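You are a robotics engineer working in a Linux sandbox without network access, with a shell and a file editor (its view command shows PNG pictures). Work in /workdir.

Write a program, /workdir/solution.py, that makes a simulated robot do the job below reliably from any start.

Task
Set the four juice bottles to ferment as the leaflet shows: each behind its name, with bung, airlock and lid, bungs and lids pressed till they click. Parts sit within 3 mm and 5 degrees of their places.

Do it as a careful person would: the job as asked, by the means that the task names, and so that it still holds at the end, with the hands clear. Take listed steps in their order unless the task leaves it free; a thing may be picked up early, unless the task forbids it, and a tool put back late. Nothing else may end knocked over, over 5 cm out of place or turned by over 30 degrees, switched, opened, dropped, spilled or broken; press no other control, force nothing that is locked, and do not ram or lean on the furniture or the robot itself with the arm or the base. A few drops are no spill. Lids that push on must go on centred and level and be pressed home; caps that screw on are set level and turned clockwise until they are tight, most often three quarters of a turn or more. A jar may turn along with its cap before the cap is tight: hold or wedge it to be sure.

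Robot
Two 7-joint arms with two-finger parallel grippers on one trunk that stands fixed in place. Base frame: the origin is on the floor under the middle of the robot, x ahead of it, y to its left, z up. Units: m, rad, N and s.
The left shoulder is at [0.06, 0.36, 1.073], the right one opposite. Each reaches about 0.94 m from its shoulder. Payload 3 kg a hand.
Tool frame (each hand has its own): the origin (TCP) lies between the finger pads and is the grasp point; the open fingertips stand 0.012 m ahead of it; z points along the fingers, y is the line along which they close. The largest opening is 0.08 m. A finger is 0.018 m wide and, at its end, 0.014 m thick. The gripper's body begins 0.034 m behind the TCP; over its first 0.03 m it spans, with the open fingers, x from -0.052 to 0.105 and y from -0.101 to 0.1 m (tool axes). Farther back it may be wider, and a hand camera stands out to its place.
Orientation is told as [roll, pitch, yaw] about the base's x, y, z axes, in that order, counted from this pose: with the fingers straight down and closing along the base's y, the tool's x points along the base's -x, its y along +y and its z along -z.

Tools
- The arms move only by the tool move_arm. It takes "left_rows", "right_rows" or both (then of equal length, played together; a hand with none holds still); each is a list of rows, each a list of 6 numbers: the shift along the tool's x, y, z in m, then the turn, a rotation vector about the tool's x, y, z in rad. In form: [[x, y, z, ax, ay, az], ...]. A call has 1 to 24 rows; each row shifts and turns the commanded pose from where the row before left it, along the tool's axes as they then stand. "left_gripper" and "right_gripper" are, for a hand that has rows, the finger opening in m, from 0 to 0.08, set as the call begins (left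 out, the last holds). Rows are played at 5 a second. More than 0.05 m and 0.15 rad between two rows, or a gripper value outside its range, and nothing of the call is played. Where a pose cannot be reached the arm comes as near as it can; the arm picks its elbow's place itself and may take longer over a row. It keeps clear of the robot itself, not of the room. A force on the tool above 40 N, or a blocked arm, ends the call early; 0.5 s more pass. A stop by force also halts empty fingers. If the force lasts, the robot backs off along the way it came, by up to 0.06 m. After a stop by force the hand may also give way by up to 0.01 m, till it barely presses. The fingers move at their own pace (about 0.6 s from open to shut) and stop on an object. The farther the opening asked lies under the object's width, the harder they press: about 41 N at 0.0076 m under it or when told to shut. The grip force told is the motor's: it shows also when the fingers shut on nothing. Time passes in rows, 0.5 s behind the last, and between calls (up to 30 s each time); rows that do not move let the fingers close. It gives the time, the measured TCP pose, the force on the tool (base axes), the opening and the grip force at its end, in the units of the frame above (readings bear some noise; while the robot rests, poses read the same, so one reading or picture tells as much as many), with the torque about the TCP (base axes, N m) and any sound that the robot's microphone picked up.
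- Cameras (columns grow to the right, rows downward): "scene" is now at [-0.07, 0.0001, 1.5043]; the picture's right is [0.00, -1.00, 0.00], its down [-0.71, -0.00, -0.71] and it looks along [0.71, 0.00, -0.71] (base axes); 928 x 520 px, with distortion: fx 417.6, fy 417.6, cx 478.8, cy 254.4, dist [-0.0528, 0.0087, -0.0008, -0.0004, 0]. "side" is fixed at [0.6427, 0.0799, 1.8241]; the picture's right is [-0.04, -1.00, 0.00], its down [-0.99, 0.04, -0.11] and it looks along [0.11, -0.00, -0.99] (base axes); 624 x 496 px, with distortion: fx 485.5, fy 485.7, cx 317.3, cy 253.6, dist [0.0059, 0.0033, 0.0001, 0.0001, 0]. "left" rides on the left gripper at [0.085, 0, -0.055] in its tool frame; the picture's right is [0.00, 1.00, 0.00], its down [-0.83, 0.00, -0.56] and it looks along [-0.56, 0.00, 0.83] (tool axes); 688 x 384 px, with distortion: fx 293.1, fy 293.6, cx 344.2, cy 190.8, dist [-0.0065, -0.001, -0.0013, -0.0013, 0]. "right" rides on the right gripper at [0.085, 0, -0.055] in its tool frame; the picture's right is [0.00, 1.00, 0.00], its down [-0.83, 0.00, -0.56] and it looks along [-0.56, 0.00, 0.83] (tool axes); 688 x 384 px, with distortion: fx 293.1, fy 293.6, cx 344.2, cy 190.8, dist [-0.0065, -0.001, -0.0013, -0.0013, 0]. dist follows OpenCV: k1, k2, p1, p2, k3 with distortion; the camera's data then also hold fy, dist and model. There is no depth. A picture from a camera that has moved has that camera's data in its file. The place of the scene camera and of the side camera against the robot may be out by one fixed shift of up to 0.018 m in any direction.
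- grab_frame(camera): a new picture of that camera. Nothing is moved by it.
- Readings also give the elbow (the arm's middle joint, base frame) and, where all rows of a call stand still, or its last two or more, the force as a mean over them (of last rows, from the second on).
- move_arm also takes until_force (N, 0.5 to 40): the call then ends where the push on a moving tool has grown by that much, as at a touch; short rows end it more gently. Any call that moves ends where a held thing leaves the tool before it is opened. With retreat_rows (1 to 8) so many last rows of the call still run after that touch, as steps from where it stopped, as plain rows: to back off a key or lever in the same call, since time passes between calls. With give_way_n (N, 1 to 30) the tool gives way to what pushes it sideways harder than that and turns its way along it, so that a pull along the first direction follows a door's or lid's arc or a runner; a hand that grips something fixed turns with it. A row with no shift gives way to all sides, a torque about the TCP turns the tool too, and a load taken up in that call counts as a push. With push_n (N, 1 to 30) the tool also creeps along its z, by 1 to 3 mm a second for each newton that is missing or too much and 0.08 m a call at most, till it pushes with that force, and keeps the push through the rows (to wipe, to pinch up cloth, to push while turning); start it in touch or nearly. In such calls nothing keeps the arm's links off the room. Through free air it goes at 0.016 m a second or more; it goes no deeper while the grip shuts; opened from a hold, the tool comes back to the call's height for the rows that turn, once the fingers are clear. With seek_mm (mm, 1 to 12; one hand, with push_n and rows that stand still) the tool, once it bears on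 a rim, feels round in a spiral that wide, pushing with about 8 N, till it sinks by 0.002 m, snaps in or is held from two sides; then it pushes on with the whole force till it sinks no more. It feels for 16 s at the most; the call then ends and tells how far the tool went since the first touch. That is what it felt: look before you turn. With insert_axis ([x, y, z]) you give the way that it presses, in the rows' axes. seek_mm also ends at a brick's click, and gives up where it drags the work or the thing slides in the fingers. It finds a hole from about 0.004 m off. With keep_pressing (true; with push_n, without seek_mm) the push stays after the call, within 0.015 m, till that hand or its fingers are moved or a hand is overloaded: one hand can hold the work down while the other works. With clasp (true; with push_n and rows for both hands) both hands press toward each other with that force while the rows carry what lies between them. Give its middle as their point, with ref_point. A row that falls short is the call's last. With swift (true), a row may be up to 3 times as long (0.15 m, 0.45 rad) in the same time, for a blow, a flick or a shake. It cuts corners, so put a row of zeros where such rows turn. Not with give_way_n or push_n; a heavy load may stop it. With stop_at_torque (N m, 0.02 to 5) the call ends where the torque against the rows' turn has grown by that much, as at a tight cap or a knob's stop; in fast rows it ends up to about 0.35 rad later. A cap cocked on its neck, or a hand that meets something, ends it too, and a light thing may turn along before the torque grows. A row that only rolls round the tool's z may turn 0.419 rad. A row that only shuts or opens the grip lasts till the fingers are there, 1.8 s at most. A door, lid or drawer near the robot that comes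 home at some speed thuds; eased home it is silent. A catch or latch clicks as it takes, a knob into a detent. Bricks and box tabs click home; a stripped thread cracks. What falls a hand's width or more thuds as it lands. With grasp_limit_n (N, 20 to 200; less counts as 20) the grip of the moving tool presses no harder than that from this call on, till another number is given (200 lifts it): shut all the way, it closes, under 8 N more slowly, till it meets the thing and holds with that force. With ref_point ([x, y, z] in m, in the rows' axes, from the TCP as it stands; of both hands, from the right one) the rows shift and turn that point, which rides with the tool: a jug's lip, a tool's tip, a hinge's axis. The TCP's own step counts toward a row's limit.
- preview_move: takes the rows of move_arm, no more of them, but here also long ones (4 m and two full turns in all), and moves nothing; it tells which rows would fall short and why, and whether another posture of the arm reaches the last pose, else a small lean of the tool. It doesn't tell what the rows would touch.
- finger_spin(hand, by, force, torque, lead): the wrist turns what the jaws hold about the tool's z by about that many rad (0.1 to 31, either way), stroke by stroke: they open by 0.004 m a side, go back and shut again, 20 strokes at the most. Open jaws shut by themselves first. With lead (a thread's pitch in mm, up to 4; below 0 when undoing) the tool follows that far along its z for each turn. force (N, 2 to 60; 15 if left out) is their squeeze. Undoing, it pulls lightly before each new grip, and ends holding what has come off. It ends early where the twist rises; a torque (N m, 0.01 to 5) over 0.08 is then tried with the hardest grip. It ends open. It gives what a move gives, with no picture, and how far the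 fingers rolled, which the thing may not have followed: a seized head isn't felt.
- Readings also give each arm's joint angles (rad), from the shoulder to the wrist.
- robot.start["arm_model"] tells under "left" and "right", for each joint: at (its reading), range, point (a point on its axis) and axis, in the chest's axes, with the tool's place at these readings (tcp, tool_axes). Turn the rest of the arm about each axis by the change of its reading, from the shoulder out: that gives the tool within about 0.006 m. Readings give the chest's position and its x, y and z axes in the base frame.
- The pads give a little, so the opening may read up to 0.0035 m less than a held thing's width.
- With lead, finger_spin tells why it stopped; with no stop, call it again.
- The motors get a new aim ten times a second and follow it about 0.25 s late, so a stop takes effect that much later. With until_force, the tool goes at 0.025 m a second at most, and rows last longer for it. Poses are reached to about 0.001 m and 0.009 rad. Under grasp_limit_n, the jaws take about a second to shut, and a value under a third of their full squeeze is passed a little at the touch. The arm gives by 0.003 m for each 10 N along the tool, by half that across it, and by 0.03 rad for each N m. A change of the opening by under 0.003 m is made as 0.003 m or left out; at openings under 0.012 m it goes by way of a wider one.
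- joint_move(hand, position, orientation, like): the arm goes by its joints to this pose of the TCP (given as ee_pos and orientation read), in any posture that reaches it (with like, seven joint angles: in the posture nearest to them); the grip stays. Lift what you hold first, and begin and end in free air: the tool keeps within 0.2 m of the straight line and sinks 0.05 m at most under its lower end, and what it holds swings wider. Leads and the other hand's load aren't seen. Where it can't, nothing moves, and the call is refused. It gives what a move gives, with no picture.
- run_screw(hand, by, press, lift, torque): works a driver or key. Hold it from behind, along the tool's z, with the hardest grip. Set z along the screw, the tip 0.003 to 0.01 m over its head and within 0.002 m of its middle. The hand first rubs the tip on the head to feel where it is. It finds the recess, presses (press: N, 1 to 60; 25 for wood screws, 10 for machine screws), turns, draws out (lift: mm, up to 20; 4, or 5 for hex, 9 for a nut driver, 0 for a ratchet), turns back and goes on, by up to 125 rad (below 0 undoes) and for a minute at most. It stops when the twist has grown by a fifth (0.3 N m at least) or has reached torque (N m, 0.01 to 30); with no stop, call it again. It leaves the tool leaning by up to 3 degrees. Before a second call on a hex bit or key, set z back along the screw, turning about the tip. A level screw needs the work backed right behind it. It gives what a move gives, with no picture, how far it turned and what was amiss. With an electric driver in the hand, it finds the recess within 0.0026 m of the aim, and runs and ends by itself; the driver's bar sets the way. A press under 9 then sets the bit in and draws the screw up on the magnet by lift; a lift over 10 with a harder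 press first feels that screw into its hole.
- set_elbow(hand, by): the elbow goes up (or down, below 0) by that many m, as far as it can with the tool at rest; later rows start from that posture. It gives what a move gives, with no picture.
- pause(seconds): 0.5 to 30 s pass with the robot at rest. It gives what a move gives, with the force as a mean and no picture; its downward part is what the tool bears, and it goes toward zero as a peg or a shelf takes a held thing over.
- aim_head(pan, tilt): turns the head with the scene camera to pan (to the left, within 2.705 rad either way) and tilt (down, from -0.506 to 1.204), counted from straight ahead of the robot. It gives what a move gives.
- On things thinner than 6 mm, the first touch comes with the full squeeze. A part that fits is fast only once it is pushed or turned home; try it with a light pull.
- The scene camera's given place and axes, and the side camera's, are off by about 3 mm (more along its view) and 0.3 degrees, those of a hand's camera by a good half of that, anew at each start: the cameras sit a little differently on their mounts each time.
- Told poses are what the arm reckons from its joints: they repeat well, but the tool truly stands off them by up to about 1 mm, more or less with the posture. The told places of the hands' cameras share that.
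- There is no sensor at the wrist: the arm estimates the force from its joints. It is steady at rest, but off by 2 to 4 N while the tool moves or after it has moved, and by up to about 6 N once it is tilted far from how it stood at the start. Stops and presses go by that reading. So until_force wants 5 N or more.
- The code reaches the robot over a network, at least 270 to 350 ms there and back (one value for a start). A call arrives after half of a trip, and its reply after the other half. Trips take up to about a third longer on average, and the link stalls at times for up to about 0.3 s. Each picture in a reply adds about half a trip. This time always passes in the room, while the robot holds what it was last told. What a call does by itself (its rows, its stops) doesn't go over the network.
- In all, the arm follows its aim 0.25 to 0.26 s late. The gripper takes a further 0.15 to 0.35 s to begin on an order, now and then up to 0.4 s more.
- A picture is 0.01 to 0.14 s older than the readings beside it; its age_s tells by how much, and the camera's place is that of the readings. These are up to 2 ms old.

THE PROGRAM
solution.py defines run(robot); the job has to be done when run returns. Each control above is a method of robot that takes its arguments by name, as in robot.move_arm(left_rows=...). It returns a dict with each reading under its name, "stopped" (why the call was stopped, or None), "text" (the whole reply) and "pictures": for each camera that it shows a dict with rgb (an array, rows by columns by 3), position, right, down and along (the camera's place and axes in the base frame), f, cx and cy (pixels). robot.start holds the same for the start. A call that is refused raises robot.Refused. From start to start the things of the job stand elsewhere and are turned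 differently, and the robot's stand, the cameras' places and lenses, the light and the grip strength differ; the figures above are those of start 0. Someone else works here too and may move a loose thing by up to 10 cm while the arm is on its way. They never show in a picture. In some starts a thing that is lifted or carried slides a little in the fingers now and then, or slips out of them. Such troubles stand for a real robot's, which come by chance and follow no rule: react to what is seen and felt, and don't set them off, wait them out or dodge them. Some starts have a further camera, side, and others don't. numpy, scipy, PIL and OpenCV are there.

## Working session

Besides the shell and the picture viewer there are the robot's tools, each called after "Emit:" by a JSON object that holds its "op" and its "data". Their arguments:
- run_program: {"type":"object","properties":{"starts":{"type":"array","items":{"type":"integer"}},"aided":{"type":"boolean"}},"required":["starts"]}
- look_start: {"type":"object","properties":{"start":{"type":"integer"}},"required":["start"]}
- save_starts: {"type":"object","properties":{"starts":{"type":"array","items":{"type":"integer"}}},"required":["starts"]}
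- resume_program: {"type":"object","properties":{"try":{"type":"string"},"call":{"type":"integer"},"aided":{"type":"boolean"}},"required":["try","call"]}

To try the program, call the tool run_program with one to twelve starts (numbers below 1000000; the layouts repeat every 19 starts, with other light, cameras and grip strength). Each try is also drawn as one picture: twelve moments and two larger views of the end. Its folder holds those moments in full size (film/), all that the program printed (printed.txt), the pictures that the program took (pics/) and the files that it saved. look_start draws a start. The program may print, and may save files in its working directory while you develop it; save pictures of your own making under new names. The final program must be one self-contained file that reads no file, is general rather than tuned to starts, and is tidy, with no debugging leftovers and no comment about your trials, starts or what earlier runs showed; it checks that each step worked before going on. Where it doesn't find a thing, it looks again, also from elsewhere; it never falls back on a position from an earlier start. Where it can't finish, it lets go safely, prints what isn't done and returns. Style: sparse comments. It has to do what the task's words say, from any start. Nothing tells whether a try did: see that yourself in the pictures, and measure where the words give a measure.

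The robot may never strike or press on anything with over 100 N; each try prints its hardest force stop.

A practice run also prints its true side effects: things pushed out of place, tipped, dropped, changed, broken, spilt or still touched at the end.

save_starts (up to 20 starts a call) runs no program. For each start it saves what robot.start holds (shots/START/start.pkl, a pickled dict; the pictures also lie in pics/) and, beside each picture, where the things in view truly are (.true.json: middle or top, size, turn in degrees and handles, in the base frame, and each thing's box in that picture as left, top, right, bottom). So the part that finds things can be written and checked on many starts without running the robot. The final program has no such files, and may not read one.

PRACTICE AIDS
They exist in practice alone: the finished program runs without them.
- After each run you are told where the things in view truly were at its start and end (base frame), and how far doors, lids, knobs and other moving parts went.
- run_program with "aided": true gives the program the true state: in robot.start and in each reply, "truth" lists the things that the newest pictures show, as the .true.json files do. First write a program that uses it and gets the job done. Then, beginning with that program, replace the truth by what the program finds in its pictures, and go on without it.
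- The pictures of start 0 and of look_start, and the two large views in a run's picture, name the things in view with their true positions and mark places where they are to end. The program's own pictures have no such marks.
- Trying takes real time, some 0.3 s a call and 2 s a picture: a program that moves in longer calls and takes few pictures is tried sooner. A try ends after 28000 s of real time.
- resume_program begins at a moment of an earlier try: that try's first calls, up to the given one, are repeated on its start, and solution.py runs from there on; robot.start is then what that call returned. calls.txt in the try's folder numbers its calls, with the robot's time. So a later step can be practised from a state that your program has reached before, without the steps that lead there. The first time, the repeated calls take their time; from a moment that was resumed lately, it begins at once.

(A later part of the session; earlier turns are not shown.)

```bash
cd /workdir; wc -l src/*.py; ls runs | tail -20; cat dev/build.sh
```

```text
  348 src/a_base.py
  296 src/b2_chart.py
  218 src/b_vision.py
  418 src/c_plan.py
  118 src/d_arm.py
  307 src/e_task.py
  157 src/z_aided.py
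  161 src/z_log.py
 2023 total
002_start0
003_start0
004_start0
005_start0
006_start9
007_start7
008_start13
009_start31
009_start45
009_start57
009_start87
010_start100
010_start103
010_start114
010_start115
cd /workdir/src; cat a_base.py b_vision.py b2_chart.py c_plan.py d_arm.py e_task.py $@ > ../solution.py; cd ..; python3 -c "import solution" && wc -l solution.py; rm -rf __pycache__
```

```bash
cd /workdir; cat src/a_base.py
```

```text
"""Sets four juice bottles to ferment: bottles, then bungs, airlocks and lids."""
from copy import copy
from dataclasses import dataclass, field, replace
from functools import lru_cache
from itertools import permutations

import cv2
import numpy as np
from scipy.spatial.transform import Rotation

XYZ = np.eye(3)
XY, UP = XYZ[:2], XYZ[2]
SIDES = {'left': 1, 'right': -1}
TABLE = 0.720
BOARD = TABLE + 0.008
STAND_HALF = np.array([0.159, 0.041])
STAND_TOP = TABLE + 0.045
SLOTS = np.array([-0.114, -0.038, 0.038, 0.114])
CAMERA = np.array([0.085, 0.0, -0.055])
CELL, CORNER, MAP_SHAPE = 0.002, np.array([0.3, -0.8]), (460, 800)
JUICES = ('apple', 'pear', 'plum', 'cherry')


@dataclass(frozen=True)
class Kind:
    name: str
    profile: tuple       # (height, radius) from the base up
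    rings: tuple         # (height, radius) of the circular edges that show
    walls: tuple         # (from, to, radius) of the cylinders that show
    core: tuple          # (height, radius) of inner rings that show the part's colour
    width: float = 0.0   # where it is gripped
    grip: float = 0.0    # height of the lowest fingertip over the base
    squeeze: float = 45
    seat: float = 0.0    # height of the base when it is home
    mouth: float = 0.0   # height of the rim that takes it
    clicks: bool = False

    @property
    def height(self):
        return self.profile[-1][0]

    def radius(self, height):
        z, r = np.array(self.profile).T
        return np.maximum(np.interp(height - 1e-5, z, r), np.interp(height + 1e-5, z, r))


BOTTLE = Kind('bottle', profile=((0, .03), (.1, .03), (.125, .015), (.15, .015)),
              rings=((.004, .03), (.0466, .0304), (.086, .0303), (.102, .0245), (.15, .015), (.15, .0107)),
              walls=((.003, .088, .03), (.126, .149, .015)), core=((.065, .018), (.08, .018), (.095, .016)),
              width=.030, grip=.128, seat=TABLE + .010, mouth=STAND_TOP)
BUNG = Kind('bung', profile=((0, .01), (.012, .01), (.012, .015), (.026, .015)),
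            rings=((0, .0093), (.012, .015), (.0258, .015), (.0257, .006)),
            walls=((.001, .012, .0103), (.012, .026, .015)), core=((.016, .011), (.022, .011)),
            width=.030, grip=.0145, squeeze=20, seat=TABLE + .148, mouth=TABLE + .160, clicks=True)
AIRLOCK = Kind('airlock', profile=((0, .005), (.022, .005), (.022, .015), (.078, .015)),
               rings=((.0003, .003), (.022, .0125), (.024, .015), (.042, .0135), (.062, .009), (.064, .007),
                      (.078, .0142)),
               walls=((.003, .022, .0045), (.024, .076, .015), (.04, .062, .009)),
               core=((.028, .011), (.04, .012), (.052, .012)),
               width=.030, grip=.044, seat=TABLE + .152, mouth=TABLE + .174)
# Lying, an airlock shows its outer shape and its colour better than its inner parts.
LYING_AIRLOCK = replace(AIRLOCK, rings=((.0003, .003), (.023, .015), (.078, .0146)), walls=AIRLOCK.walls[:2],
                        core=((.012, 0), (.028, .011), (.04, .012), (.055, .012), (.072, .011)))
LID = Kind('lid', profile=((0, .0185), (.013, .0185)), rings=((0, .0185), (.0118, .0185), (.013, .0172)),
           walls=((0, .012, .0185),), core=((.007, .006), (.007, .014)),
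           width=.037, grip=.0015, seat=TABLE + .220, mouth=TABLE + .230, clicks=True)
SOCKET = Kind('socket', profile=((0, .012), (.024, .012)), rings=((0, .012), (.024, .012), (.024, .0055)),
              walls=((0, .024, .012),), core=((.024, .002),))
LEVELS = (BOTTLE, BUNG, AIRLOCK, LID)


class Trouble(Exception):
    """A step did not work out; the scene has to be looked at again."""


@dataclass(eq=False)
class Thing:
    kind: Kind
    base: np.ndarray
    axis: np.ndarray = field(default_factory=UP.copy)
    juice: str = None
    slot: int = None
    home: bool = False
    passing: bool = False      # rests in a slot on its way from one hand to the other
    doubted: bool = False
    presses: int = 0
    tried: tuple = ()          # headings of the grasps tried on it where it now is
    pinch: np.ndarray = None   # how a soft part is flattened between the fingers

    @property
    def upright(self):
        return self.axis[2] > 0.9

    @property
    def inverted(self):
        return self.axis[2] < -0.9

    @property
    def lying(self):
        return not (self.upright or self.inverted)

    @property
    def heading(self):
        return np.arctan2(self.axis[1], self.axis[0]) if self.lying else 0.0

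    @property
    def shade(self):
        return self.juice or self.kind.name

    @property
    def looks(self):
        return LYING_AIRLOCK if self.kind is AIRLOCK and self.lying else self.kind

    @property
    def middle(self):
        return self.at(self.kind.height / 2)

    @property
    def span(self):
        return np.hypot(self.kind.height / 2, max(r for _, r in self.kind.profile))

    @property
    def bottom(self):
        return min(self.at(h)[2] - r * np.hypot(*self.axis[:2]) for h, r in self.kind.profile)

    def at(self, height):
        return self.base + height * self.axis

    def moved(self, shift, turn=(0, 0, 0)):
        axis = Rotation.from_rotvec(turn).apply(self.axis)
        return replace(self, base=self.middle + shift - axis * self.kind.height / 2, axis=axis)

    def swung(self, pivot, turn):
        rotation = Rotation.from_rotvec(turn)
        return replace(self, base=pivot + rotation.apply(self.base - pivot), axis=rotation.apply(self.axis))

    def holds(self, points, margin=0.0):
        height = (points - self.base) @ self.axis
        off = np.linalg.norm(points - self.at(height[..., None]), axis=-1)
        return (height > -margin) & (height < self.kind.height + margin) & (off < self.kind.radius(height) + margin)

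    def spokes(self, toward, angles):
        across = unit(np.cross(self.axis, toward + 1e-7 * np.array([1, 2, 3])))
        return np.cos(angles)[:, None] * np.cross(across, self.axis) + np.sin(angles)[:, None] * across

    def circles(self, rings, count):
        spokes = self.spokes(UP, np.linspace(0, 2 * np.pi, count, endpoint=False))
        return np.vstack([self.at(h) + r * spokes for h, r in rings])

    def core(self):
        return self.circles(self.looks.core, 8)

    def corners(self):
        return self.circles(self.kind.profile, 12)

    def outline(self, eye):
        """Points on the edges that face the eye, and the step along the edge that each stands for."""
        toward, points, steps = eye - self.base, [], []
        for h, r in self.looks.rings:
            count = 2 * int(8 + 400 * r)
            spokes = self.spokes(toward, (np.arange(count) + 0.5) * 2 * np.pi / count)
            points.append(self.at(h) + r * spokes)
            steps.append(np.cross(self.axis, spokes) * 2 * np.pi * r / count)
        distance = np.linalg.norm(np.cross(toward, self.axis))
        for low, high, r in self.looks.walls:
            if distance > r:
                for spoke in self.spokes(toward, np.arccos(r / distance) * np.array([1, -1])):
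                    line = segment(self.at(low) + r * spoke, self.at(high) + r * spoke, 0.004)
                    points.append(line[0])
                    steps.append(line[1])
        points, steps = np.vstack(points), np.vstack(steps)
        rays = points + np.geomspace(0.001, 1.5 * self.span, 16)[:, None, None] * unit(eye - points)
        shown = self.holds(points, -0.004) | ~self.holds(rays, -0.0008).any(0)
        if self.pinch is not None:
            points, steps = self.base + (points - self.base) @ self.pinch, steps @ self.pinch
        return points[shown], steps[shown]


@dataclass(eq=False)
class Stand:
    centre: np.ndarray
    yaw: float
    names: tuple = None
    doubted: bool = False
    shade = 'stand'
    span = 0.17

    @property
    def axes(self):
        c, s = np.cos(self.yaw), np.sin(self.yaw)
        return np.array([[c, s], [-s, c]])

    @property
    def middle(self):
        return np.append(self.centre, (TABLE + STAND_TOP) / 2)

    def point(self, along, across, z):
        along, across, z = np.broadcast_arrays(along, across, z)
        xy = self.centre + np.stack([along, across], -1) @ self.axes
        return np.concatenate([xy, z[..., None]], -1)

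    def moved(self, shift, turn=(0, 0, 0)):
        return replace(self, centre=self.centre + shift[:2], yaw=self.yaw + turn[2])

    def holds(self, points, margin=0.0):
        inside = (np.abs((points[..., :2] - self.centre) @ self.axes.T) < STAND_HALF + margin).all(-1)
        return inside & (points[..., 2] < STAND_TOP + margin)

    def corners(self):
        return np.vstack([self.point(*(STAND_HALF * [(1, 1), (1, -1), (-1, -1), (-1, 1)]).T, z) for z in (TABLE, STAND_TOP)])

    def core(self):
        along, across = np.meshgrid(np.linspace(-.152, .152, 17), (-.036, .036))
        return np.vstack([self.point(along.ravel(), across.ravel(), STAND_TOP),
                          self.point(np.linspace(-.152, .152, 5), 0, STAND_TOP)])

    def outline(self, eye):
        ends = [((-.155, .155), side * y) for y in (.0331, .0391) for side in (1, -1)]
        ends += [(side * x, (-.03, .03)) for x in (.005, .071, .081, .147, .157) for side in (1, -1)]
        lines = [segment(*self.point(*end, STAND_TOP), 0.008) for end in ends]
        return tuple(np.vstack(part) for part in zip(*lines))


@dataclass
class World:
    stand: Stand = None
    things: list = field(default_factory=list)
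    clutter: np.ndarray = None
    bare: np.ndarray = None
    ghosts: list = field(default_factory=list)   # things that a close look did not bear out

    @property
    def solids(self):
        return self.things + ([self.stand] if self.stand else [])

    def others(self, solid):
        return [other for other in self.solids if other is not solid]

    def missing(self, kind):
        return 4 - sum(t.kind is kind for t in self.things)

    def done(self, slot, kind):
        return any(t.slot == slot and t.kind is kind and t.home for t in self.things)

    def stacked(self, slot, kind):
        return next((t for t in self.things if t.slot == slot and t.kind is kind), None)

    def under(self, slot, kind):
        return self.stand if kind is BOTTLE else self.stacked(slot, LEVELS[LEVELS.index(kind) - 1])

    def seat(self, slot, kind):
        """Where the base of this kind of part belongs in a slot."""
        under = self.under(slot, kind)
        top = under.at(under.kind.height) if isinstance(under, Thing) else self.stand.point(SLOTS[slot], 0, 0)
        return np.append(top[:2], kind.seat)

    def sits_well(self, thing):
        off = thing.base - self.seat(thing.slot, thing.kind)
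        return (np.hypot(*off[:2]) < (0.0022 if thing.kind is BOTTLE else 0.004)
                and abs(off[2]) < 0.004 and thing.axis[2] > np.cos(0.1))


def unit(v):
    return v / np.maximum(np.linalg.norm(v, axis=-1, keepdims=True), 1e-9)


def dot(a, b):
    return (a * b).sum(-1)


def segment(start, end, spacing):
    count = int(np.linalg.norm(end - start) / spacing) + 1
    step = (end - start) / count
    return start + (np.arange(count)[:, None] + 0.5) * step, np.tile(step, (count, 1))


def level_dir(heading):
    heading = np.asarray(heading, float)
    return np.stack([np.cos(heading), np.sin(heading), np.zeros_like(heading)], -1)


def tool_axes(heading, tilt):
    """Tool axes as columns. The fingers lean by tilt toward heading; the camera is on the other side."""
    heading, tilt = np.broadcast_arrays(heading, tilt)
    ahead, c, s = level_dir(heading), np.cos(tilt)[..., None], np.sin(tilt)[..., None]
    return np.stack([-c * ahead - s * UP, np.cross(UP, ahead), s * ahead - c * UP], -1)


def tip_drop(tilt):
    return 0.012 * np.cos(tilt) + 0.009 * np.abs(np.sin(tilt))


@dataclass
class Pose:
    p: np.ndarray
    heading: float
    tilt: float

    @property
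    def axes(self):
        return tool_axes(self.heading, self.tilt)

    def moved(self, by):
        return Pose(self.p + by, self.heading, self.tilt)


@dataclass
class Hold:
    """How a part sits in the fingers: its base and axis in tool axes."""
    thing: Thing
    base: np.ndarray
    axis: np.ndarray
    squash: float = 0.0

    @property
    def tilt(self):
        """The hand's tilt at which the part is upright."""
        return np.arctan2(-self.axis[0], -self.axis[2])

    def pose(self, base, heading):
        return Pose(base - tool_axes(heading, self.tilt) @ self.base, heading, self.tilt)

    def placed(self, p, axes):
        pinch = XYZ - self.squash * np.outer(axes[:, 1], axes[:, 1])
        return replace(self.thing, base=p + axes @ self.base, axis=axes @ self.axis, pinch=pinch)

    def points(self):
        kind = self.thing.kind
        heights = np.union1d([h for h, _ in kind.profile], np.arange(0, kind.height, 0.015))
        return self.placed(np.zeros(3), XYZ).circles([(h, kind.radius(h)) for h in heights] + [(0, 0)], 16)


def hold_at(thing, p, axes):
    """The hold that results when the fingers close here: they centre the part and square it up."""
    middle, axis = (thing.middle - p) @ axes * (1, 0, 1), thing.axis @ axes
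    axis = unit(axis * ((0, 1, 0) if abs(axis[1]) > 0.8 else (1, 0, 1)))
    return Hold(thing, middle - axis * thing.kind.height / 2, axis)


def cells(points):
    index = np.rint((points[..., :2] - CORNER) / CELL).astype(int)
    return np.clip(index, 0, np.array(MAP_SHAPE) - 1)


def disc(radius):
    return cv2.getStructuringElement(cv2.MORPH_ELLIPSE, (2 * radius + 1,) * 2)
```

```bash
cd /workdir; cat src/b_vision.py
```

```text
# ---------------------------------------------------------------- seeing

# Colour ranges: log(red / green), log(blue / green) and log brightness, less those of the table top.
SHADES = {
    'table': [((-.10, .12), (-.15, .15), (-1.2, .6))],
    'board': [((.25, .50), (-.35, .04), (-.05, 1.0))],
    'wood': [((.18, .60), (-.45, .08), (-.9, 1.0))],
    'stand': [((.30, .66), (-.62, -.02), (-1.3, .45))],
    'socket': [((.20, .80), (-.70, .15), (-2.5, -.55))],
    'bung': [((.68, 1.2), (-.66, -.03), (-1.5, .6))],
    'airlock': [((-.03, .28), (.06, .36), (-.6, .6))],
    'lid': [((.08, .42), (-.02, .45), (-.3, 1.3))],
    'apple': [((-.55, .05), (-1.1, -.32), (-1.4, .3)), ((.38, .65), (-1.6, -.50), (-1.2, .4))],
    'pear': [((.25, .52), (-1.7, -.70), (-1.2, .3)), ((.20, .41), (-.85, -.28), (-.8, .6))],
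    'plum': [((-.45, .25), (.38, 1.2), (-1.4, .2)), ((.55, 1.6), (.08, .80), (-1.7, .1))],
    'cherry': [((.90, 2.3), (-.16, .33), (-1.7, .1))],
}
SHADES['bottle'] = [box for juice in JUICES for box in SHADES[juice]]

# Edges of a finger pad in the tool frame, y counted from the pad's face.
PAD_EDGES = np.array([((7, 1.5, 11.1), (7, 8.5, 11.1)), ((7, 10.5, 9), (7, 10.6, -4)), ((5, 7.85, -6), (-5, 7.85, -6)),
                      ((-7.7, 1.5, -6), (-7.7, 6.5, -6)), ((-7.7, -.45, -5), (-7.7, -.45, -2))]) / 1000
FINGER_PARTS = np.array([[(x, y, z) for x in (-8, 8) for y, z in corners] for corners in (
    ((-.5, 11.5), (15, 11.5), (15, -6.5), (-.5, -6.5)), ((7, -6), (17, -6), (35, -34), (10, -34)))]) / 1000


def sample(image, pixels):
    count = pixels.size // 2
    flat = np.resize(pixels.astype(np.float32), (count // 512 + 1, 512, 2))
    values = cv2.remap(image, flat, None, cv2.INTER_LINEAR).reshape(-1, *image.shape[2:])
    return values[:count].reshape(pixels.shape[:-1] + image.shape[2:])


def grid(directions, reach, step):
    ticks = step * np.arange(-round(reach / step), round(reach / step) + 1)
    mesh = np.stack(np.meshgrid(*[ticks] * len(directions)), -1).reshape(-1, len(directions))
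    return mesh[np.linalg.norm(mesh, axis=1) < reach + step / 2] @ np.array(directions)


class Camera:
    """A hand camera: how it sits on the gripper and how it renders the table's colour."""

    def __init__(self, picture, arm):
        self.place = (np.array(picture['position']) - arm.p) @ arm.axes
        self.axes = np.array([picture[key] for key in ('right', 'down', 'along')]) @ arm.axes
        self.table = None
        self.calibrated = False

    def calibrate(self, view):
        """Finds the camera's true place from where the finger pads show in its picture."""
        pads = Pads(view.p, view.axes, view.width)
        shifts = grid(view.axes.T, 0.008, 0.001)
        match = fit([pads], [view], [], shifts, freedoms(view.axes.T, 0.005))
        if match.edge > 0.5:
            self.place = self.place - (match.model.middle - view.p) @ view.axes
            self.calibrated = True

    def balance(self, colour):
        sparse = colour[::4, ::4].reshape(-1, 3)
        if self.table is None:
            green = sparse[((sparse[:, :2] > -0.5) & (sparse[:, :2] < -0.07)).all(1)]
            self.table = np.median(green, 0) if len(green) else np.median(sparse, 0)
        green = sparse[(np.abs(sparse[:, :2] - self.table[:2]) < 0.08).all(1)]
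        if len(green) > 0.04 * len(sparse):
            self.table = np.median(green, 0)
        return colour - self.table


@dataclass(eq=False)
class Pads:
    middle: np.ndarray
    axes: np.ndarray
    width: float
    shade = None

    def moved(self, shift, turn=None):
        return replace(self, middle=self.middle + shift)

    def outline(self, eye):
        ends = np.vstack([(PAD_EDGES + (0, self.width / 2, 0)) * (1, side, 1) for side in (1, -1)])
        lines = [segment(*(self.middle + pair @ self.axes.T), 0.001) for pair in ends]
        return tuple(np.vstack(part) for part in zip(*lines))


class View:
    """One picture with its place in the room, its edges and its colours."""

    def __init__(self, picture, camera, arm, hold=None):
        lens = np.array([[picture['f'], 0, picture['cx'] - 0.5],
                         [0, picture.get('fy', picture['f']), picture['cy'] - 0.5], [0, 0, 1]])
        self.focal, self.lens, self.place, self.width = lens[0, 0], lens @ camera.axes, camera.place, arm.width
        self.put(arm.p, arm.axes, hold)
        rgb = cv2.undistort(np.array(picture['rgb'], np.float32), lens, np.array(picture.get('dist', [0] * 5), float))
        rgb = cv2.GaussianBlur(rgb, (0, 0), 0.7)
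        red, green, blue = np.log(rgb + 6).transpose(2, 0, 1)
        self.colour = camera.balance(np.dstack([red - green, blue - green, (red + green + blue) / 3]))
        # Edges are kept as doubled angles, scaled so that every clear edge peaks near one.
        gx, gy = (cv2.Sobel(rgb, -1, *order, scale=1 / 8) for order in ((1, 0), (0, 1)))
        edges = np.dstack([(gx * gx - gy * gy).sum(-1), 2 * (gx * gy).sum(-1)])
        peak = cv2.dilate(np.linalg.norm(edges, axis=-1), np.ones((5, 5)))
        noise = (0.025 * (cv2.blur(rgb.mean(-1), (9, 9)) + 30)) ** 2
        self.maps = {0: edges / (peak + noise)[..., None]}
        self.open = np.zeros(peak.shape, np.float32)
        self.open[4:-4, 4:-4] = 1
        if camera.calibrated:
            for part in np.vstack([(FINGER_PARTS + (0, arm.width / 2, 0)) * (1, side, 1) for side in (1, -1)]):
                hull = cv2.convexHull(self.project(arm.p + part @ arm.axes.T).astype(np.int32))
                cv2.fillConvexPoly(self.open, hull, 0)
                cv2.polylines(self.open, [hull], True, 0, 5)

    def put(self, p, axes, hold):
        self.p, self.axes, self.eye, self.matrix = p, axes, p + axes @ self.place, self.lens @ axes.T
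        self.load = [hold.placed(p, axes)] if hold else []
        return self

    def project(self, points):
        ray = (points - self.eye) @ self.matrix.T
        return ray[..., :2] / np.maximum(ray[..., 2:], 1e-3)

    def shade(self, name):
        if name not in self.maps:
            masks = [cv2.inRange(self.colour, *map(tuple, np.transpose(box))) for box in SHADES[name]]
            self.maps[name] = cv2.blur(np.max(masks, 0).astype(np.float32) / 255, (3, 3))
        return self.maps[name]

    def edge(self, pixels, normals, blur=0):
        """How clearly the picture has an edge across each normal."""
        if blur not in self.maps:
            self.maps[blur] = cv2.GaussianBlur(self.maps[0], (0, 0), blur) * (1 + blur ** 2) ** 0.5
        values, (x, y) = sample(self.maps[blur], pixels), normals.T
        return values[..., 0] * (x * x - y * y) + values[..., 1] * (2 * x * y)

    def sees(self, points, solids=()):
        seen = sample(self.open, self.project(points)) > 0.99
        way = unit(self.eye - points)
        for solid in [*solids, *self.load] if seen.any() else []:
            along = dot(solid.middle - points, way)
            off = np.linalg.norm(points + along[..., None] * way - solid.middle, axis=-1)
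            near = seen & (off < solid.span) & (along > -solid.span)
            if near.any():
                reach = np.maximum(along[near] + np.linspace(-1, 1, 17 + int(200 * solid.span))[:, None] * solid.span, 0.002)
                seen[near] = ~solid.holds(points[near] + reach[..., None] * way[near], -0.0005).any(0)
        return seen


@dataclass(eq=False)
class Match:
    model: object
    edge: float      # share of the outline that lies on edges
    fill: float      # share of the inside that has the right colour
    shown: float     # how many whole outlines the pictures show

    @property
    def score(self):
        return self.edge + 0.5 * self.fill


def freedoms(shifts=(), size=0.01, turns=(), angle=0.1):
    """Ways in which a model may move, as rows of shift and turn, each scaled to its likely size."""
    sizes, angles = np.broadcast_to(size, len(shifts)), np.broadcast_to(angle, len(turns))
    return np.array([np.r_[s * way, 0, 0, 0] for s, way in zip(sizes, shifts)]
                    + [np.r_[0, 0, 0, a * way] for a, way in zip(angles, turns)])


def sightings(model, views, solids):
    """For each view: the unhidden outline points, their normals and their lengths in the picture."""
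    for view in views:
        points, steps = model.outline(view.eye)
        seen = view.sees(points, solids)
        if seen.any():
            run = 100 * (view.project(points[seen] + steps[seen] / 100) - view.project(points[seen]))
            yield view, points[seen], unit(run)[:, ::-1] * (1, -1), np.linalg.norm(run, axis=1), seen.mean()


def search(model, views, solids, shifts=np.zeros((1, 3))):
    """The best of these shifts of the model."""
    step = np.sort(np.linalg.norm(shifts, axis=1))[min(1, len(shifts) - 1)]
    edge, fill, length, count, shown = np.zeros(len(shifts)), np.zeros(len(shifts)), 1e-6, 1e-6, 0
    for view, points, normals, lengths, share in sightings(model, views, solids):
        blur = int(0.5 * step * view.focal / np.linalg.norm(model.middle - view.eye) + 0.3)
        edge += view.edge(view.project(points + shifts[:, None]), normals, blur) @ lengths
        length, shown = length + lengths.sum(), shown + share
        if model.shade:
            core = model.core()
            core = core[view.sees(core, solids)]
            fill += sample(view.shade(model.shade), view.project(core + shifts[:, None])).sum(1)
            count += len(core)
    best = np.argmax(edge / length + 0.5 * fill / count)
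    return Match(model.moved(shifts[best]), edge[best] / length, fill[best] / count, shown)


def align(model, views, solids, free):
    """Moves the model by least squares till its outline lies on the nearest edges."""
    start, amounts = model, np.zeros(len(free))
    for reach in (2.5, 2.0, 1.5, 1.2, 1.0, 1.0):
        normal, pull = np.eye(len(free)), -amounts
        offsets = reach * np.linspace(-2.5, 2.5, 21)[:, None]
        for view, points, normals, lengths, _ in sightings(model, views, solids):
            pixels = view.project(points)
            weight = np.maximum(view.edge(pixels + offsets[..., None] * normals, normals), 0) ** 2
            weight *= np.exp(-0.5 * (offsets / reach) ** 2)
            miss = (weight * offsets).sum(0) / (weight.sum(0) + 1e-9)
            motion = free[:, None, :3] + np.cross(free[:, None, 3:], points - model.middle)
            slope = 100 * dot(view.project(points + motion / 100) - pixels, normals)
            weighted = slope * weight.max(0) * lengths / 8
            normal, pull = normal + weighted @ slope.T, pull + weighted @ miss
        amounts = amounts + np.linalg.solve(normal, pull)
        model = start.moved(*np.split(amounts @ free, 2))
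    return search(model, views, solids)


def fit(starts, views, solids, shifts, free, keep=3):
    """The best match for a model that is tried in each of several poses at each shift."""
    rough = sorted((search(model, views, solids, shifts) for model in starts), key=lambda match: -match.score)
    return max((align(match.model, views, solids, free(match.model) if callable(free) else free)
                for match in rough[:keep]), key=lambda match: match.score)
```

```bash
cd /workdir; cat src/b2_chart.py
```

```text
# ---------------------------------------------------------------- finding things

CLEAR_EDGE = {BOTTLE: 0.24, BUNG: 0.3, AIRLOCK: 0.2, LYING_AIRLOCK: 0.25, LID: 0.3, SOCKET: 0.28}
LABELS = np.array([(-0.3, -0.65), (0.38, -1.15), (-0.1, 0.65), (1.25, 0.0)])
PLATES = np.array([(-0.05, -0.35), (0.38, -0.95), (0.08, 0.38), (0.8, 0.0)])
STAND_FREEDOMS = freedoms(XY, 0.01, [UP])


def plane(z):
    """Every second cell of the table's map, at this height."""
    xy = np.moveaxis(np.mgrid[:MAP_SHAPE[0]:2, :MAP_SHAPE[1]:2], 0, -1) * CELL + CORNER
    return np.dstack([xy, np.full(xy.shape[:2], z)])


def layers(views, shade, z):
    """For each view, where the level z shows this colour."""
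    return np.array([sample(view.shade(shade) * view.open, view.project(plane(z))) for view in views])


def peaks(values, radius, count):
    index = np.argwhere((values == cv2.dilate(values, disc(radius))) & (values > 0))
    return index[np.argsort(-values[tuple(index.T)])[:count]]


def hulls(mask, area):
    filled = np.zeros(mask.shape, np.uint8)
    mask = cv2.morphologyEx(cv2.morphologyEx(np.uint8(mask), cv2.MORPH_OPEN, disc(1)), cv2.MORPH_CLOSE, disc(2))
    for contour in cv2.findContours(mask, cv2.RETR_EXTERNAL, cv2.CHAIN_APPROX_SIMPLE)[0]:
        if cv2.contourArea(contour) > area:
            cv2.fillConvexPoly(filled, cv2.convexHull(contour), 1)
    return filled > 0


def plausible(match):
    model = match.model
    if isinstance(model, Stand):
        return match.edge > 0.3 and match.fill > 0.4
    return match.edge > CLEAR_EDGE[model.looks] and match.fill > (0.15 if model.kind is BOTTLE else 0.3)


def resting(kind, xy, axis, floor=TABLE):
    thing = Thing(kind, np.append(xy, 0) - axis * kind.height / 2, axis)
    return thing.moved((floor - thing.bottom) * UP)


def resting_freedoms(thing):
    if thing.slot is not None:
        return freedoms(XYZ, (0.005, 0.005, 0.0015), XY, 0.01)
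    if thing.lying:
        return freedoms(XYZ, (0.01, 0.01, 0.004), [UP, unit(np.cross(UP, thing.axis))], (0.2, 0.04))
    return freedoms(XYZ, (0.01, 0.01, 0.003))


def settled(thing):
    """The thing set on the support that it is next to."""
    floors = np.array([TABLE, BOARD])
    if thing.slot is not None or (thing.kind is AIRLOCK and thing.upright):
        floors = np.array([BOARD + 0.002 if thing.slot is None else thing.kind.seat])
    gap = min(floors - (thing.bottom if thing.lying else min(thing.base[2], thing.at(thing.kind.height)[2])), key=abs)
    return thing.moved(gap * UP) if abs(gap) < (0.003 if thing.lying else 0.004) else thing


def identify(kind, spot, views, solids):
    """The best match for a part near this spot, standing if that fits well, else in any resting pose."""
    best = Match(None, 0, 0, 0)
    if spot[2] > STAND_TOP or kind is not AIRLOCK:
        floors = [BOARD + 0.002] if kind is AIRLOCK else [TABLE, BOARD]
        starts = [resting(kind, spot[:2], UP, floor) for floor in floors]
        best = fit(starts, views, solids, grid(XY, 0.016, 0.002), resting_freedoms, keep=2)
        if kind not in (BUNG, LID) or best.edge > 0.55 or best.fill < 0.3:
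            return best
    ways = level_dir(np.radians(np.arange(0, 360, 15)))
    axes = [unit(way + rise * UP) for way in ways for rise in ((0, 0.44) if kind is BUNG else (0,))]
    body = 0.011 if kind is AIRLOCK else 0
    starts = [resting(kind, (spot - body * axis)[:2], axis, TABLE + 0.002) for axis in axes]
    starts += [resting(kind, spot[:2], -UP, floor) for floor in (TABLE, BOARD)]
    fallen = fit(starts, views, solids, grid(XY, 0.012, 0.003), resting_freedoms, keep=4)
    return max(best, fallen, refit(settled(fallen.model), views, solids, 0.008), key=lambda match: match.score)


def refit(thing, views, solids, reach):
    """The best match for a known thing within reach of where it was."""
    starts = [thing]
    if thing.lying:
        reverse = thing.swung(thing.at(thing.kind.height - 0.028), np.pi * UP) if thing.kind is AIRLOCK else thing
        starts = [start.moved(0, turn * UP) for start in {thing, reverse} for turn in (-0.3, -0.15, 0, 0.15, 0.3)]
    if thing.slot is None and thing.kind is not SOCKET:
        starts += [start.moved(((BOARD if thing.bottom < TABLE + 0.004 else TABLE) - thing.bottom) * UP) for start in starts]
    return fit(starts, views, solids, grid(XY, reach, max(0.001, reach / 8)), resting_freedoms)


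def adopt(thing, model):
    model = settled(model)
    thing.base, thing.axis = model.base, model.axis


def confirm(thing, views, world, reach):
    """Updates a thing's place from these pictures; false if they show that it is not there."""
    match = refit(thing, views, world.others(thing), reach)
    if plausible(match) and match.shown > 0.2:
        adopt(thing, match.model)
        return True
    return search(thing, views, world.others(thing)).shown < 0.3


def audit(view, world):
    """Raises Trouble if something near the hand is plainly gone from its place."""
    for solid in world.solids:
        if not solid.doubted and solid.shade != 'socket' and np.linalg.norm(solid.middle - view.eye) < 0.35:
            match = search(solid, [view], world.others(solid), grid(XY, 0.004, 0.002))
            if match.shown > 0.5 and match.edge < 0.12 and match.fill < 0.4:
                solid.doubted = True
                raise Trouble(f'something has moved: {solid.shade}')


def inspect(view, hold):
    """Updates how the held part sits in the fingers."""
    part, across = view.load[0], view.axes[:, 1]
    views, ways = [copy(view).put(view.p, view.axes, None)], np.array([np.cross(across, part.axis), part.axis])
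    match = align(part, views, [], freedoms(ways, (0.0003, 0.001), [across], 0.004))
    slides = np.mgrid[-0.012:0.013:0.002, -min(0.036, part.kind.height):0.013:0.002].reshape(2, -1).T
    slides = slides[np.argsort(np.linalg.norm(slides, axis=1))]
    starts = [part.swung(view.p, angle * across) for angle in np.radians(np.arange(-40, 41, 5))]
    slid = fit(starts, views, [], slides @ ways, freedoms(ways, 0.002, [across], 0.04))
    if slid.edge > 1.2 * match.edge + 0.03:
        match = slid
    if match.edge > 0.2:
        hold.base, hold.axis = (match.model.base - view.p) @ view.axes, match.model.axis @ view.axes
    view.put(view.p, view.axes, hold)


def support(views, world):
    """Where a part may be: on the table or a board, give or take what small things hide of them."""
    table = layers(views, 'table', TABLE).max(0) > 0.7
    ground = hulls(table, 3000) & (table | (np.sort(layers(views, 'wood', BOARD), 0)[-2] > 0.7))
    ground = cv2.morphologyEx(np.uint8(ground), cv2.MORPH_OPEN, disc(1))
    if world.stand:
        ground |= world.stand.holds(plane(TABLE), 0.012)
    return cv2.erode(cv2.morphologyEx(ground, cv2.MORPH_CLOSE, disc(7)), disc(1)) > 0


def find(kind, views, world):
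    """Adds the missing things of a kind to the world, wherever on the table they are."""
    if world.missing(kind) <= 0:
        return
    heights = {BOTTLE: (.09,), AIRLOCK: (.05, .019), SOCKET: (.032,)}.get(kind, (.017,))
    size = {BOTTLE: 4, SOCKET: 0.8}.get(kind, 2)
    allowed, spots = plane(0)[..., 0] > 0.46 if kind is BOTTLE else support(views, world), []
    for z in TABLE + np.array(heights):
        seen = np.sort(layers(views, kind.name, z), 0)[-3:].mean(0)
        blob = cv2.GaussianBlur(seen, (0, 0), size) - cv2.GaussianBlur(seen, (0, 0), 3 * size) - 0.06
        points = plane(z)
        spots += [(blob[i, j], points[i, j]) for i, j in peaks(blob * allowed, 4, 24)]
    taken = [t for t in world.things if t.kind is not AIRLOCK or kind is not SOCKET] + [t for t in world.ghosts if t.kind is kind]
    matches = []
    for _, spot in sorted(spots, key=lambda pair: -pair[0])[:30]:
        clear = [match.model for match in matches if match.edge > CLEAR_EDGE[match.model.looks] + 0.1]
        if len(clear) >= world.missing(kind):
            break
        if not any(solid.holds(spot, 0.004) for solid in (world.things if kind is BOTTLE else world.solids) + clear):
            match = identify(kind, spot, views, world.solids)
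            middle = match.model.middle
            rivals = [other for other in matches if other.model.holds(middle, 0.006)]
            if (plausible(match) and match.shown > 0.8 and allowed[tuple(cells(middle) // 2)]
                    and not any(t.holds(middle, 0.006) for t in taken) and all(match.score > r.score for r in rivals)):
                matches = [other for other in matches if other not in rivals] + [match]
    matches.sort(key=lambda match: -match.score)
    world.things += [settled(match.model) for match in matches[:world.missing(kind)]]


def find_stand(views, world):
    if world.stand:
        match = fit([world.stand], views, world.things, grid(XY, 0.004, 0.002), STAND_FREEDOMS)
        if match.edge > 0.4 and np.linalg.norm(match.model.middle - world.stand.middle) < 0.008:
            return match.model
    covered = 1 - layers(views, 'table', STAND_TOP - 0.01).max(0)
    covered += np.sort(layers(views, 'stand', STAND_TOP - 0.01), 0)[-3:].mean(0)
    offsets = np.moveaxis(np.mgrid[-48:49, -48:49], 0, -1) * 2 * CELL
    yaws, responses = np.radians(np.arange(0, 180, 4.0)), []
    for yaw in yaws:
        beyond = (np.abs(offsets @ Stand(np.zeros(2), yaw).axes.T) - STAND_HALF).max(-1)
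        inside, around = beyond < 0, (beyond > 0.006) & (beyond < 0.03)
        responses.append(cv2.filter2D(covered, -1, np.float32(inside / inside.sum() - around / around.sum())))
    best, which = np.max(responses, 0), np.argmax(responses, 0)
    starts = [Stand(plane(0)[i, j, :2], yaws[which[i, j]] + turn)
              for i, j in peaks(best, 8, 5) for turn in np.radians(np.arange(-6, 7, 2))]
    match = fit(starts, views, world.things, grid(XY, 0.021, 0.003), STAND_FREEDOMS, keep=6)
    return match.model if plausible(match) else None


def find_stacks(views, world):
    """Sorts the bottles that are in the stand into its slots and finds what sits on them."""
    for thing in list(world.things):
        if thing.kind is BOTTLE:
            near = np.linalg.norm(world.stand.point(SLOTS, 0, BOTTLE.seat) - thing.base, axis=1) < 0.012
            thing.slot = int(np.argmax(near)) if near.any() else None
            adopt(thing, thing)
            thing.home &= thing.slot is not None
    world.things = [t for t in world.things if t.slot is None
                    or np.linalg.norm((t.base - world.stand.point(SLOTS[t.slot], 0, 0))[:2]) < 0.015]
    for kind in LEVELS[::-1]:
        for slot in range(4):
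            seated = Thing(kind, world.seat(slot, kind), slot=slot)
            if not world.stacked(slot, kind) and world.missing(kind) > 0:
                rises = [0] if kind is BOTTLE else np.arange(0, kind.mouth - kind.seat + 0.002, 0.004)
                match = fit([seated.moved(rise * UP) for rise in rises], views, world.solids, grid(XY, 0.004, 0.002), resting_freedoms)
                if plausible(match) and match.shown > 0.3:
                    world.things.append(settled(match.model))
            above = [t for t in world.things if t.slot == slot and t.kind.seat > kind.seat]
            if above:
                if not world.stacked(slot, kind):
                    world.things.append(replace(seated, base=np.append(above[-1].base[:2], kind.seat)))
                world.stacked(slot, kind).home = True


def colours_at(points, views, solids):
    return np.vstack([sample(view.colour, view.project(points[view.sees(points, solids)]))[:, :2] for view in views])


def likeness(colours, references):
    """The share of these colours that lies nearest to each reference."""
    distance = np.linalg.norm(colours[:, None] - references, axis=-1)
    return ((distance == distance.min(1, keepdims=True)) & (distance < 0.35)).sum(0) / (len(colours) + 3)


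def best_order(scores):
    return max(permutations(range(4), len(scores)), key=lambda order: sum(row[i] for row, i in zip(scores, order)))


def name_bottles(views, world):
    bottles, scores = [t for t in world.things if t.kind is BOTTLE], []
    for bottle in bottles:
        label = bottle.circles([(h, 0.031) for h in (.051, .056, .076, .081)], 24)
        fill = [search(replace(bottle, juice=juice), views, world.others(bottle)).fill for juice in JUICES]
        known = [bottle.home and bottle.juice == juice for juice in JUICES]
        scores.append(likeness(colours_at(label, views, world.solids), LABELS) + 0.5 * np.array(fill) + known)
    for bottle, i in zip(bottles, best_order(scores)):
        bottle.juice = JUICES[i]


def read_plates(view, world, side):
    """The names on one side of the stand, or None where that side shows none."""
    along, z = (a.ravel() for a in np.meshgrid(np.linspace(-.026, .026, 14), TABLE + np.linspace(.012, .03, 7)))
    plates = [world.stand.point(slot + along, side * 0.0405, z) for slot in SLOTS]
    scores = np.array([likeness(colours_at(plate, [view], world.things), PLATES) for plate in plates])
    order = best_order(scores)
    return tuple(JUICES[i] for i in order) if np.sort(scores[range(4), order])[1] > 0.35 else None


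def map_ground(views, world):
    """Heights of what is neither stand nor part, and where the table is bare."""
    points = plane(TABLE)
    framed, seen, bare, board, wood, white = (np.zeros(points.shape[:2], np.float32) for _ in range(6))
    for view in views:
        free = view.open.copy()
        for solid in world.solids:
            hull = cv2.convexHull(np.clip(view.project(solid.corners()), -3000, 3000).astype(np.int32))
            cv2.fillConvexPoly(free, hull, 0)
        pixels, raised = view.project(points), view.project(plane(BOARD))
        framed += sample(view.open, pixels) > 0.9
        seen += sample(free, pixels) > 0.9
        bare += sample(view.shade('table') * free, pixels) > 0.7
        white += sample(view.shade('lid') * free, pixels) > 0.5
        board += sample(view.shade('board') * free, raised) > 0.5
        wood += sample(view.shade('wood') * free, raised) > 0.5
    bare = cv2.morphologyEx(np.uint8(bare > 0), cv2.MORPH_OPEN, disc(1)) > 0
    covered = ~bare & (np.cumsum(bare, 0) > 0)
    boards = hulls(covered & (board > 0.3 * seen), 300) | (covered & (wood > 0.5 * seen))
    cloth = cv2.morphologyEx(np.uint8(covered & (seen > 0) & ~boards), cv2.MORPH_OPEN, disc(3))
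    heights = np.where(cloth, np.minimum(0.03 + 0.001 * cv2.distanceTransform(cloth, cv2.DIST_L2, 3), 0.05), 0.008 * boards)
    # The leaflet leans back from its foot; so may anything in the unseen far part.
    far = covered & (points[..., 0] > 0.88)
    leaflet = hulls(far & (white > 0.5 * seen), 60) | (far & (framed == 0))
    leaflet = np.maximum.accumulate(cv2.morphologyEx(np.uint8(leaflet), cv2.MORPH_OPEN, np.ones((3, 15))), 0)
    heights = np.maximum(heights, np.minimum(np.cumsum(leaflet, 0) * 2 * CELL * 1.8, 0.28))
    return [cv2.resize(np.float32(m), MAP_SHAPE[::-1], interpolation=cv2.INTER_NEAREST) for m in (TABLE + heights, bare)]


def chart(views, world):
    """Brings the world up to date; what is still in its place keeps its record."""
    for thing in list(world.things):
        if thing.kind is SOCKET or not confirm(thing, views, world, 0.006):
            world.things.remove(thing)
    find(BOTTLE, views, world)
    world.stand = find_stand(views, world)
    if world.stand:
        find_stacks(views, world)
    name_bottles(views, world)
    find(AIRLOCK, views, world)
    world.things += [Thing(SOCKET, np.append(t.base[:2], BOARD)) for t in world.things
                     if t.kind is AIRLOCK and t.upright and t.slot is None]
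    for kind in (BUNG, LID, SOCKET):
        find(kind, views, world)
    world.clutter, world.bare = map_ground(views, world)
```

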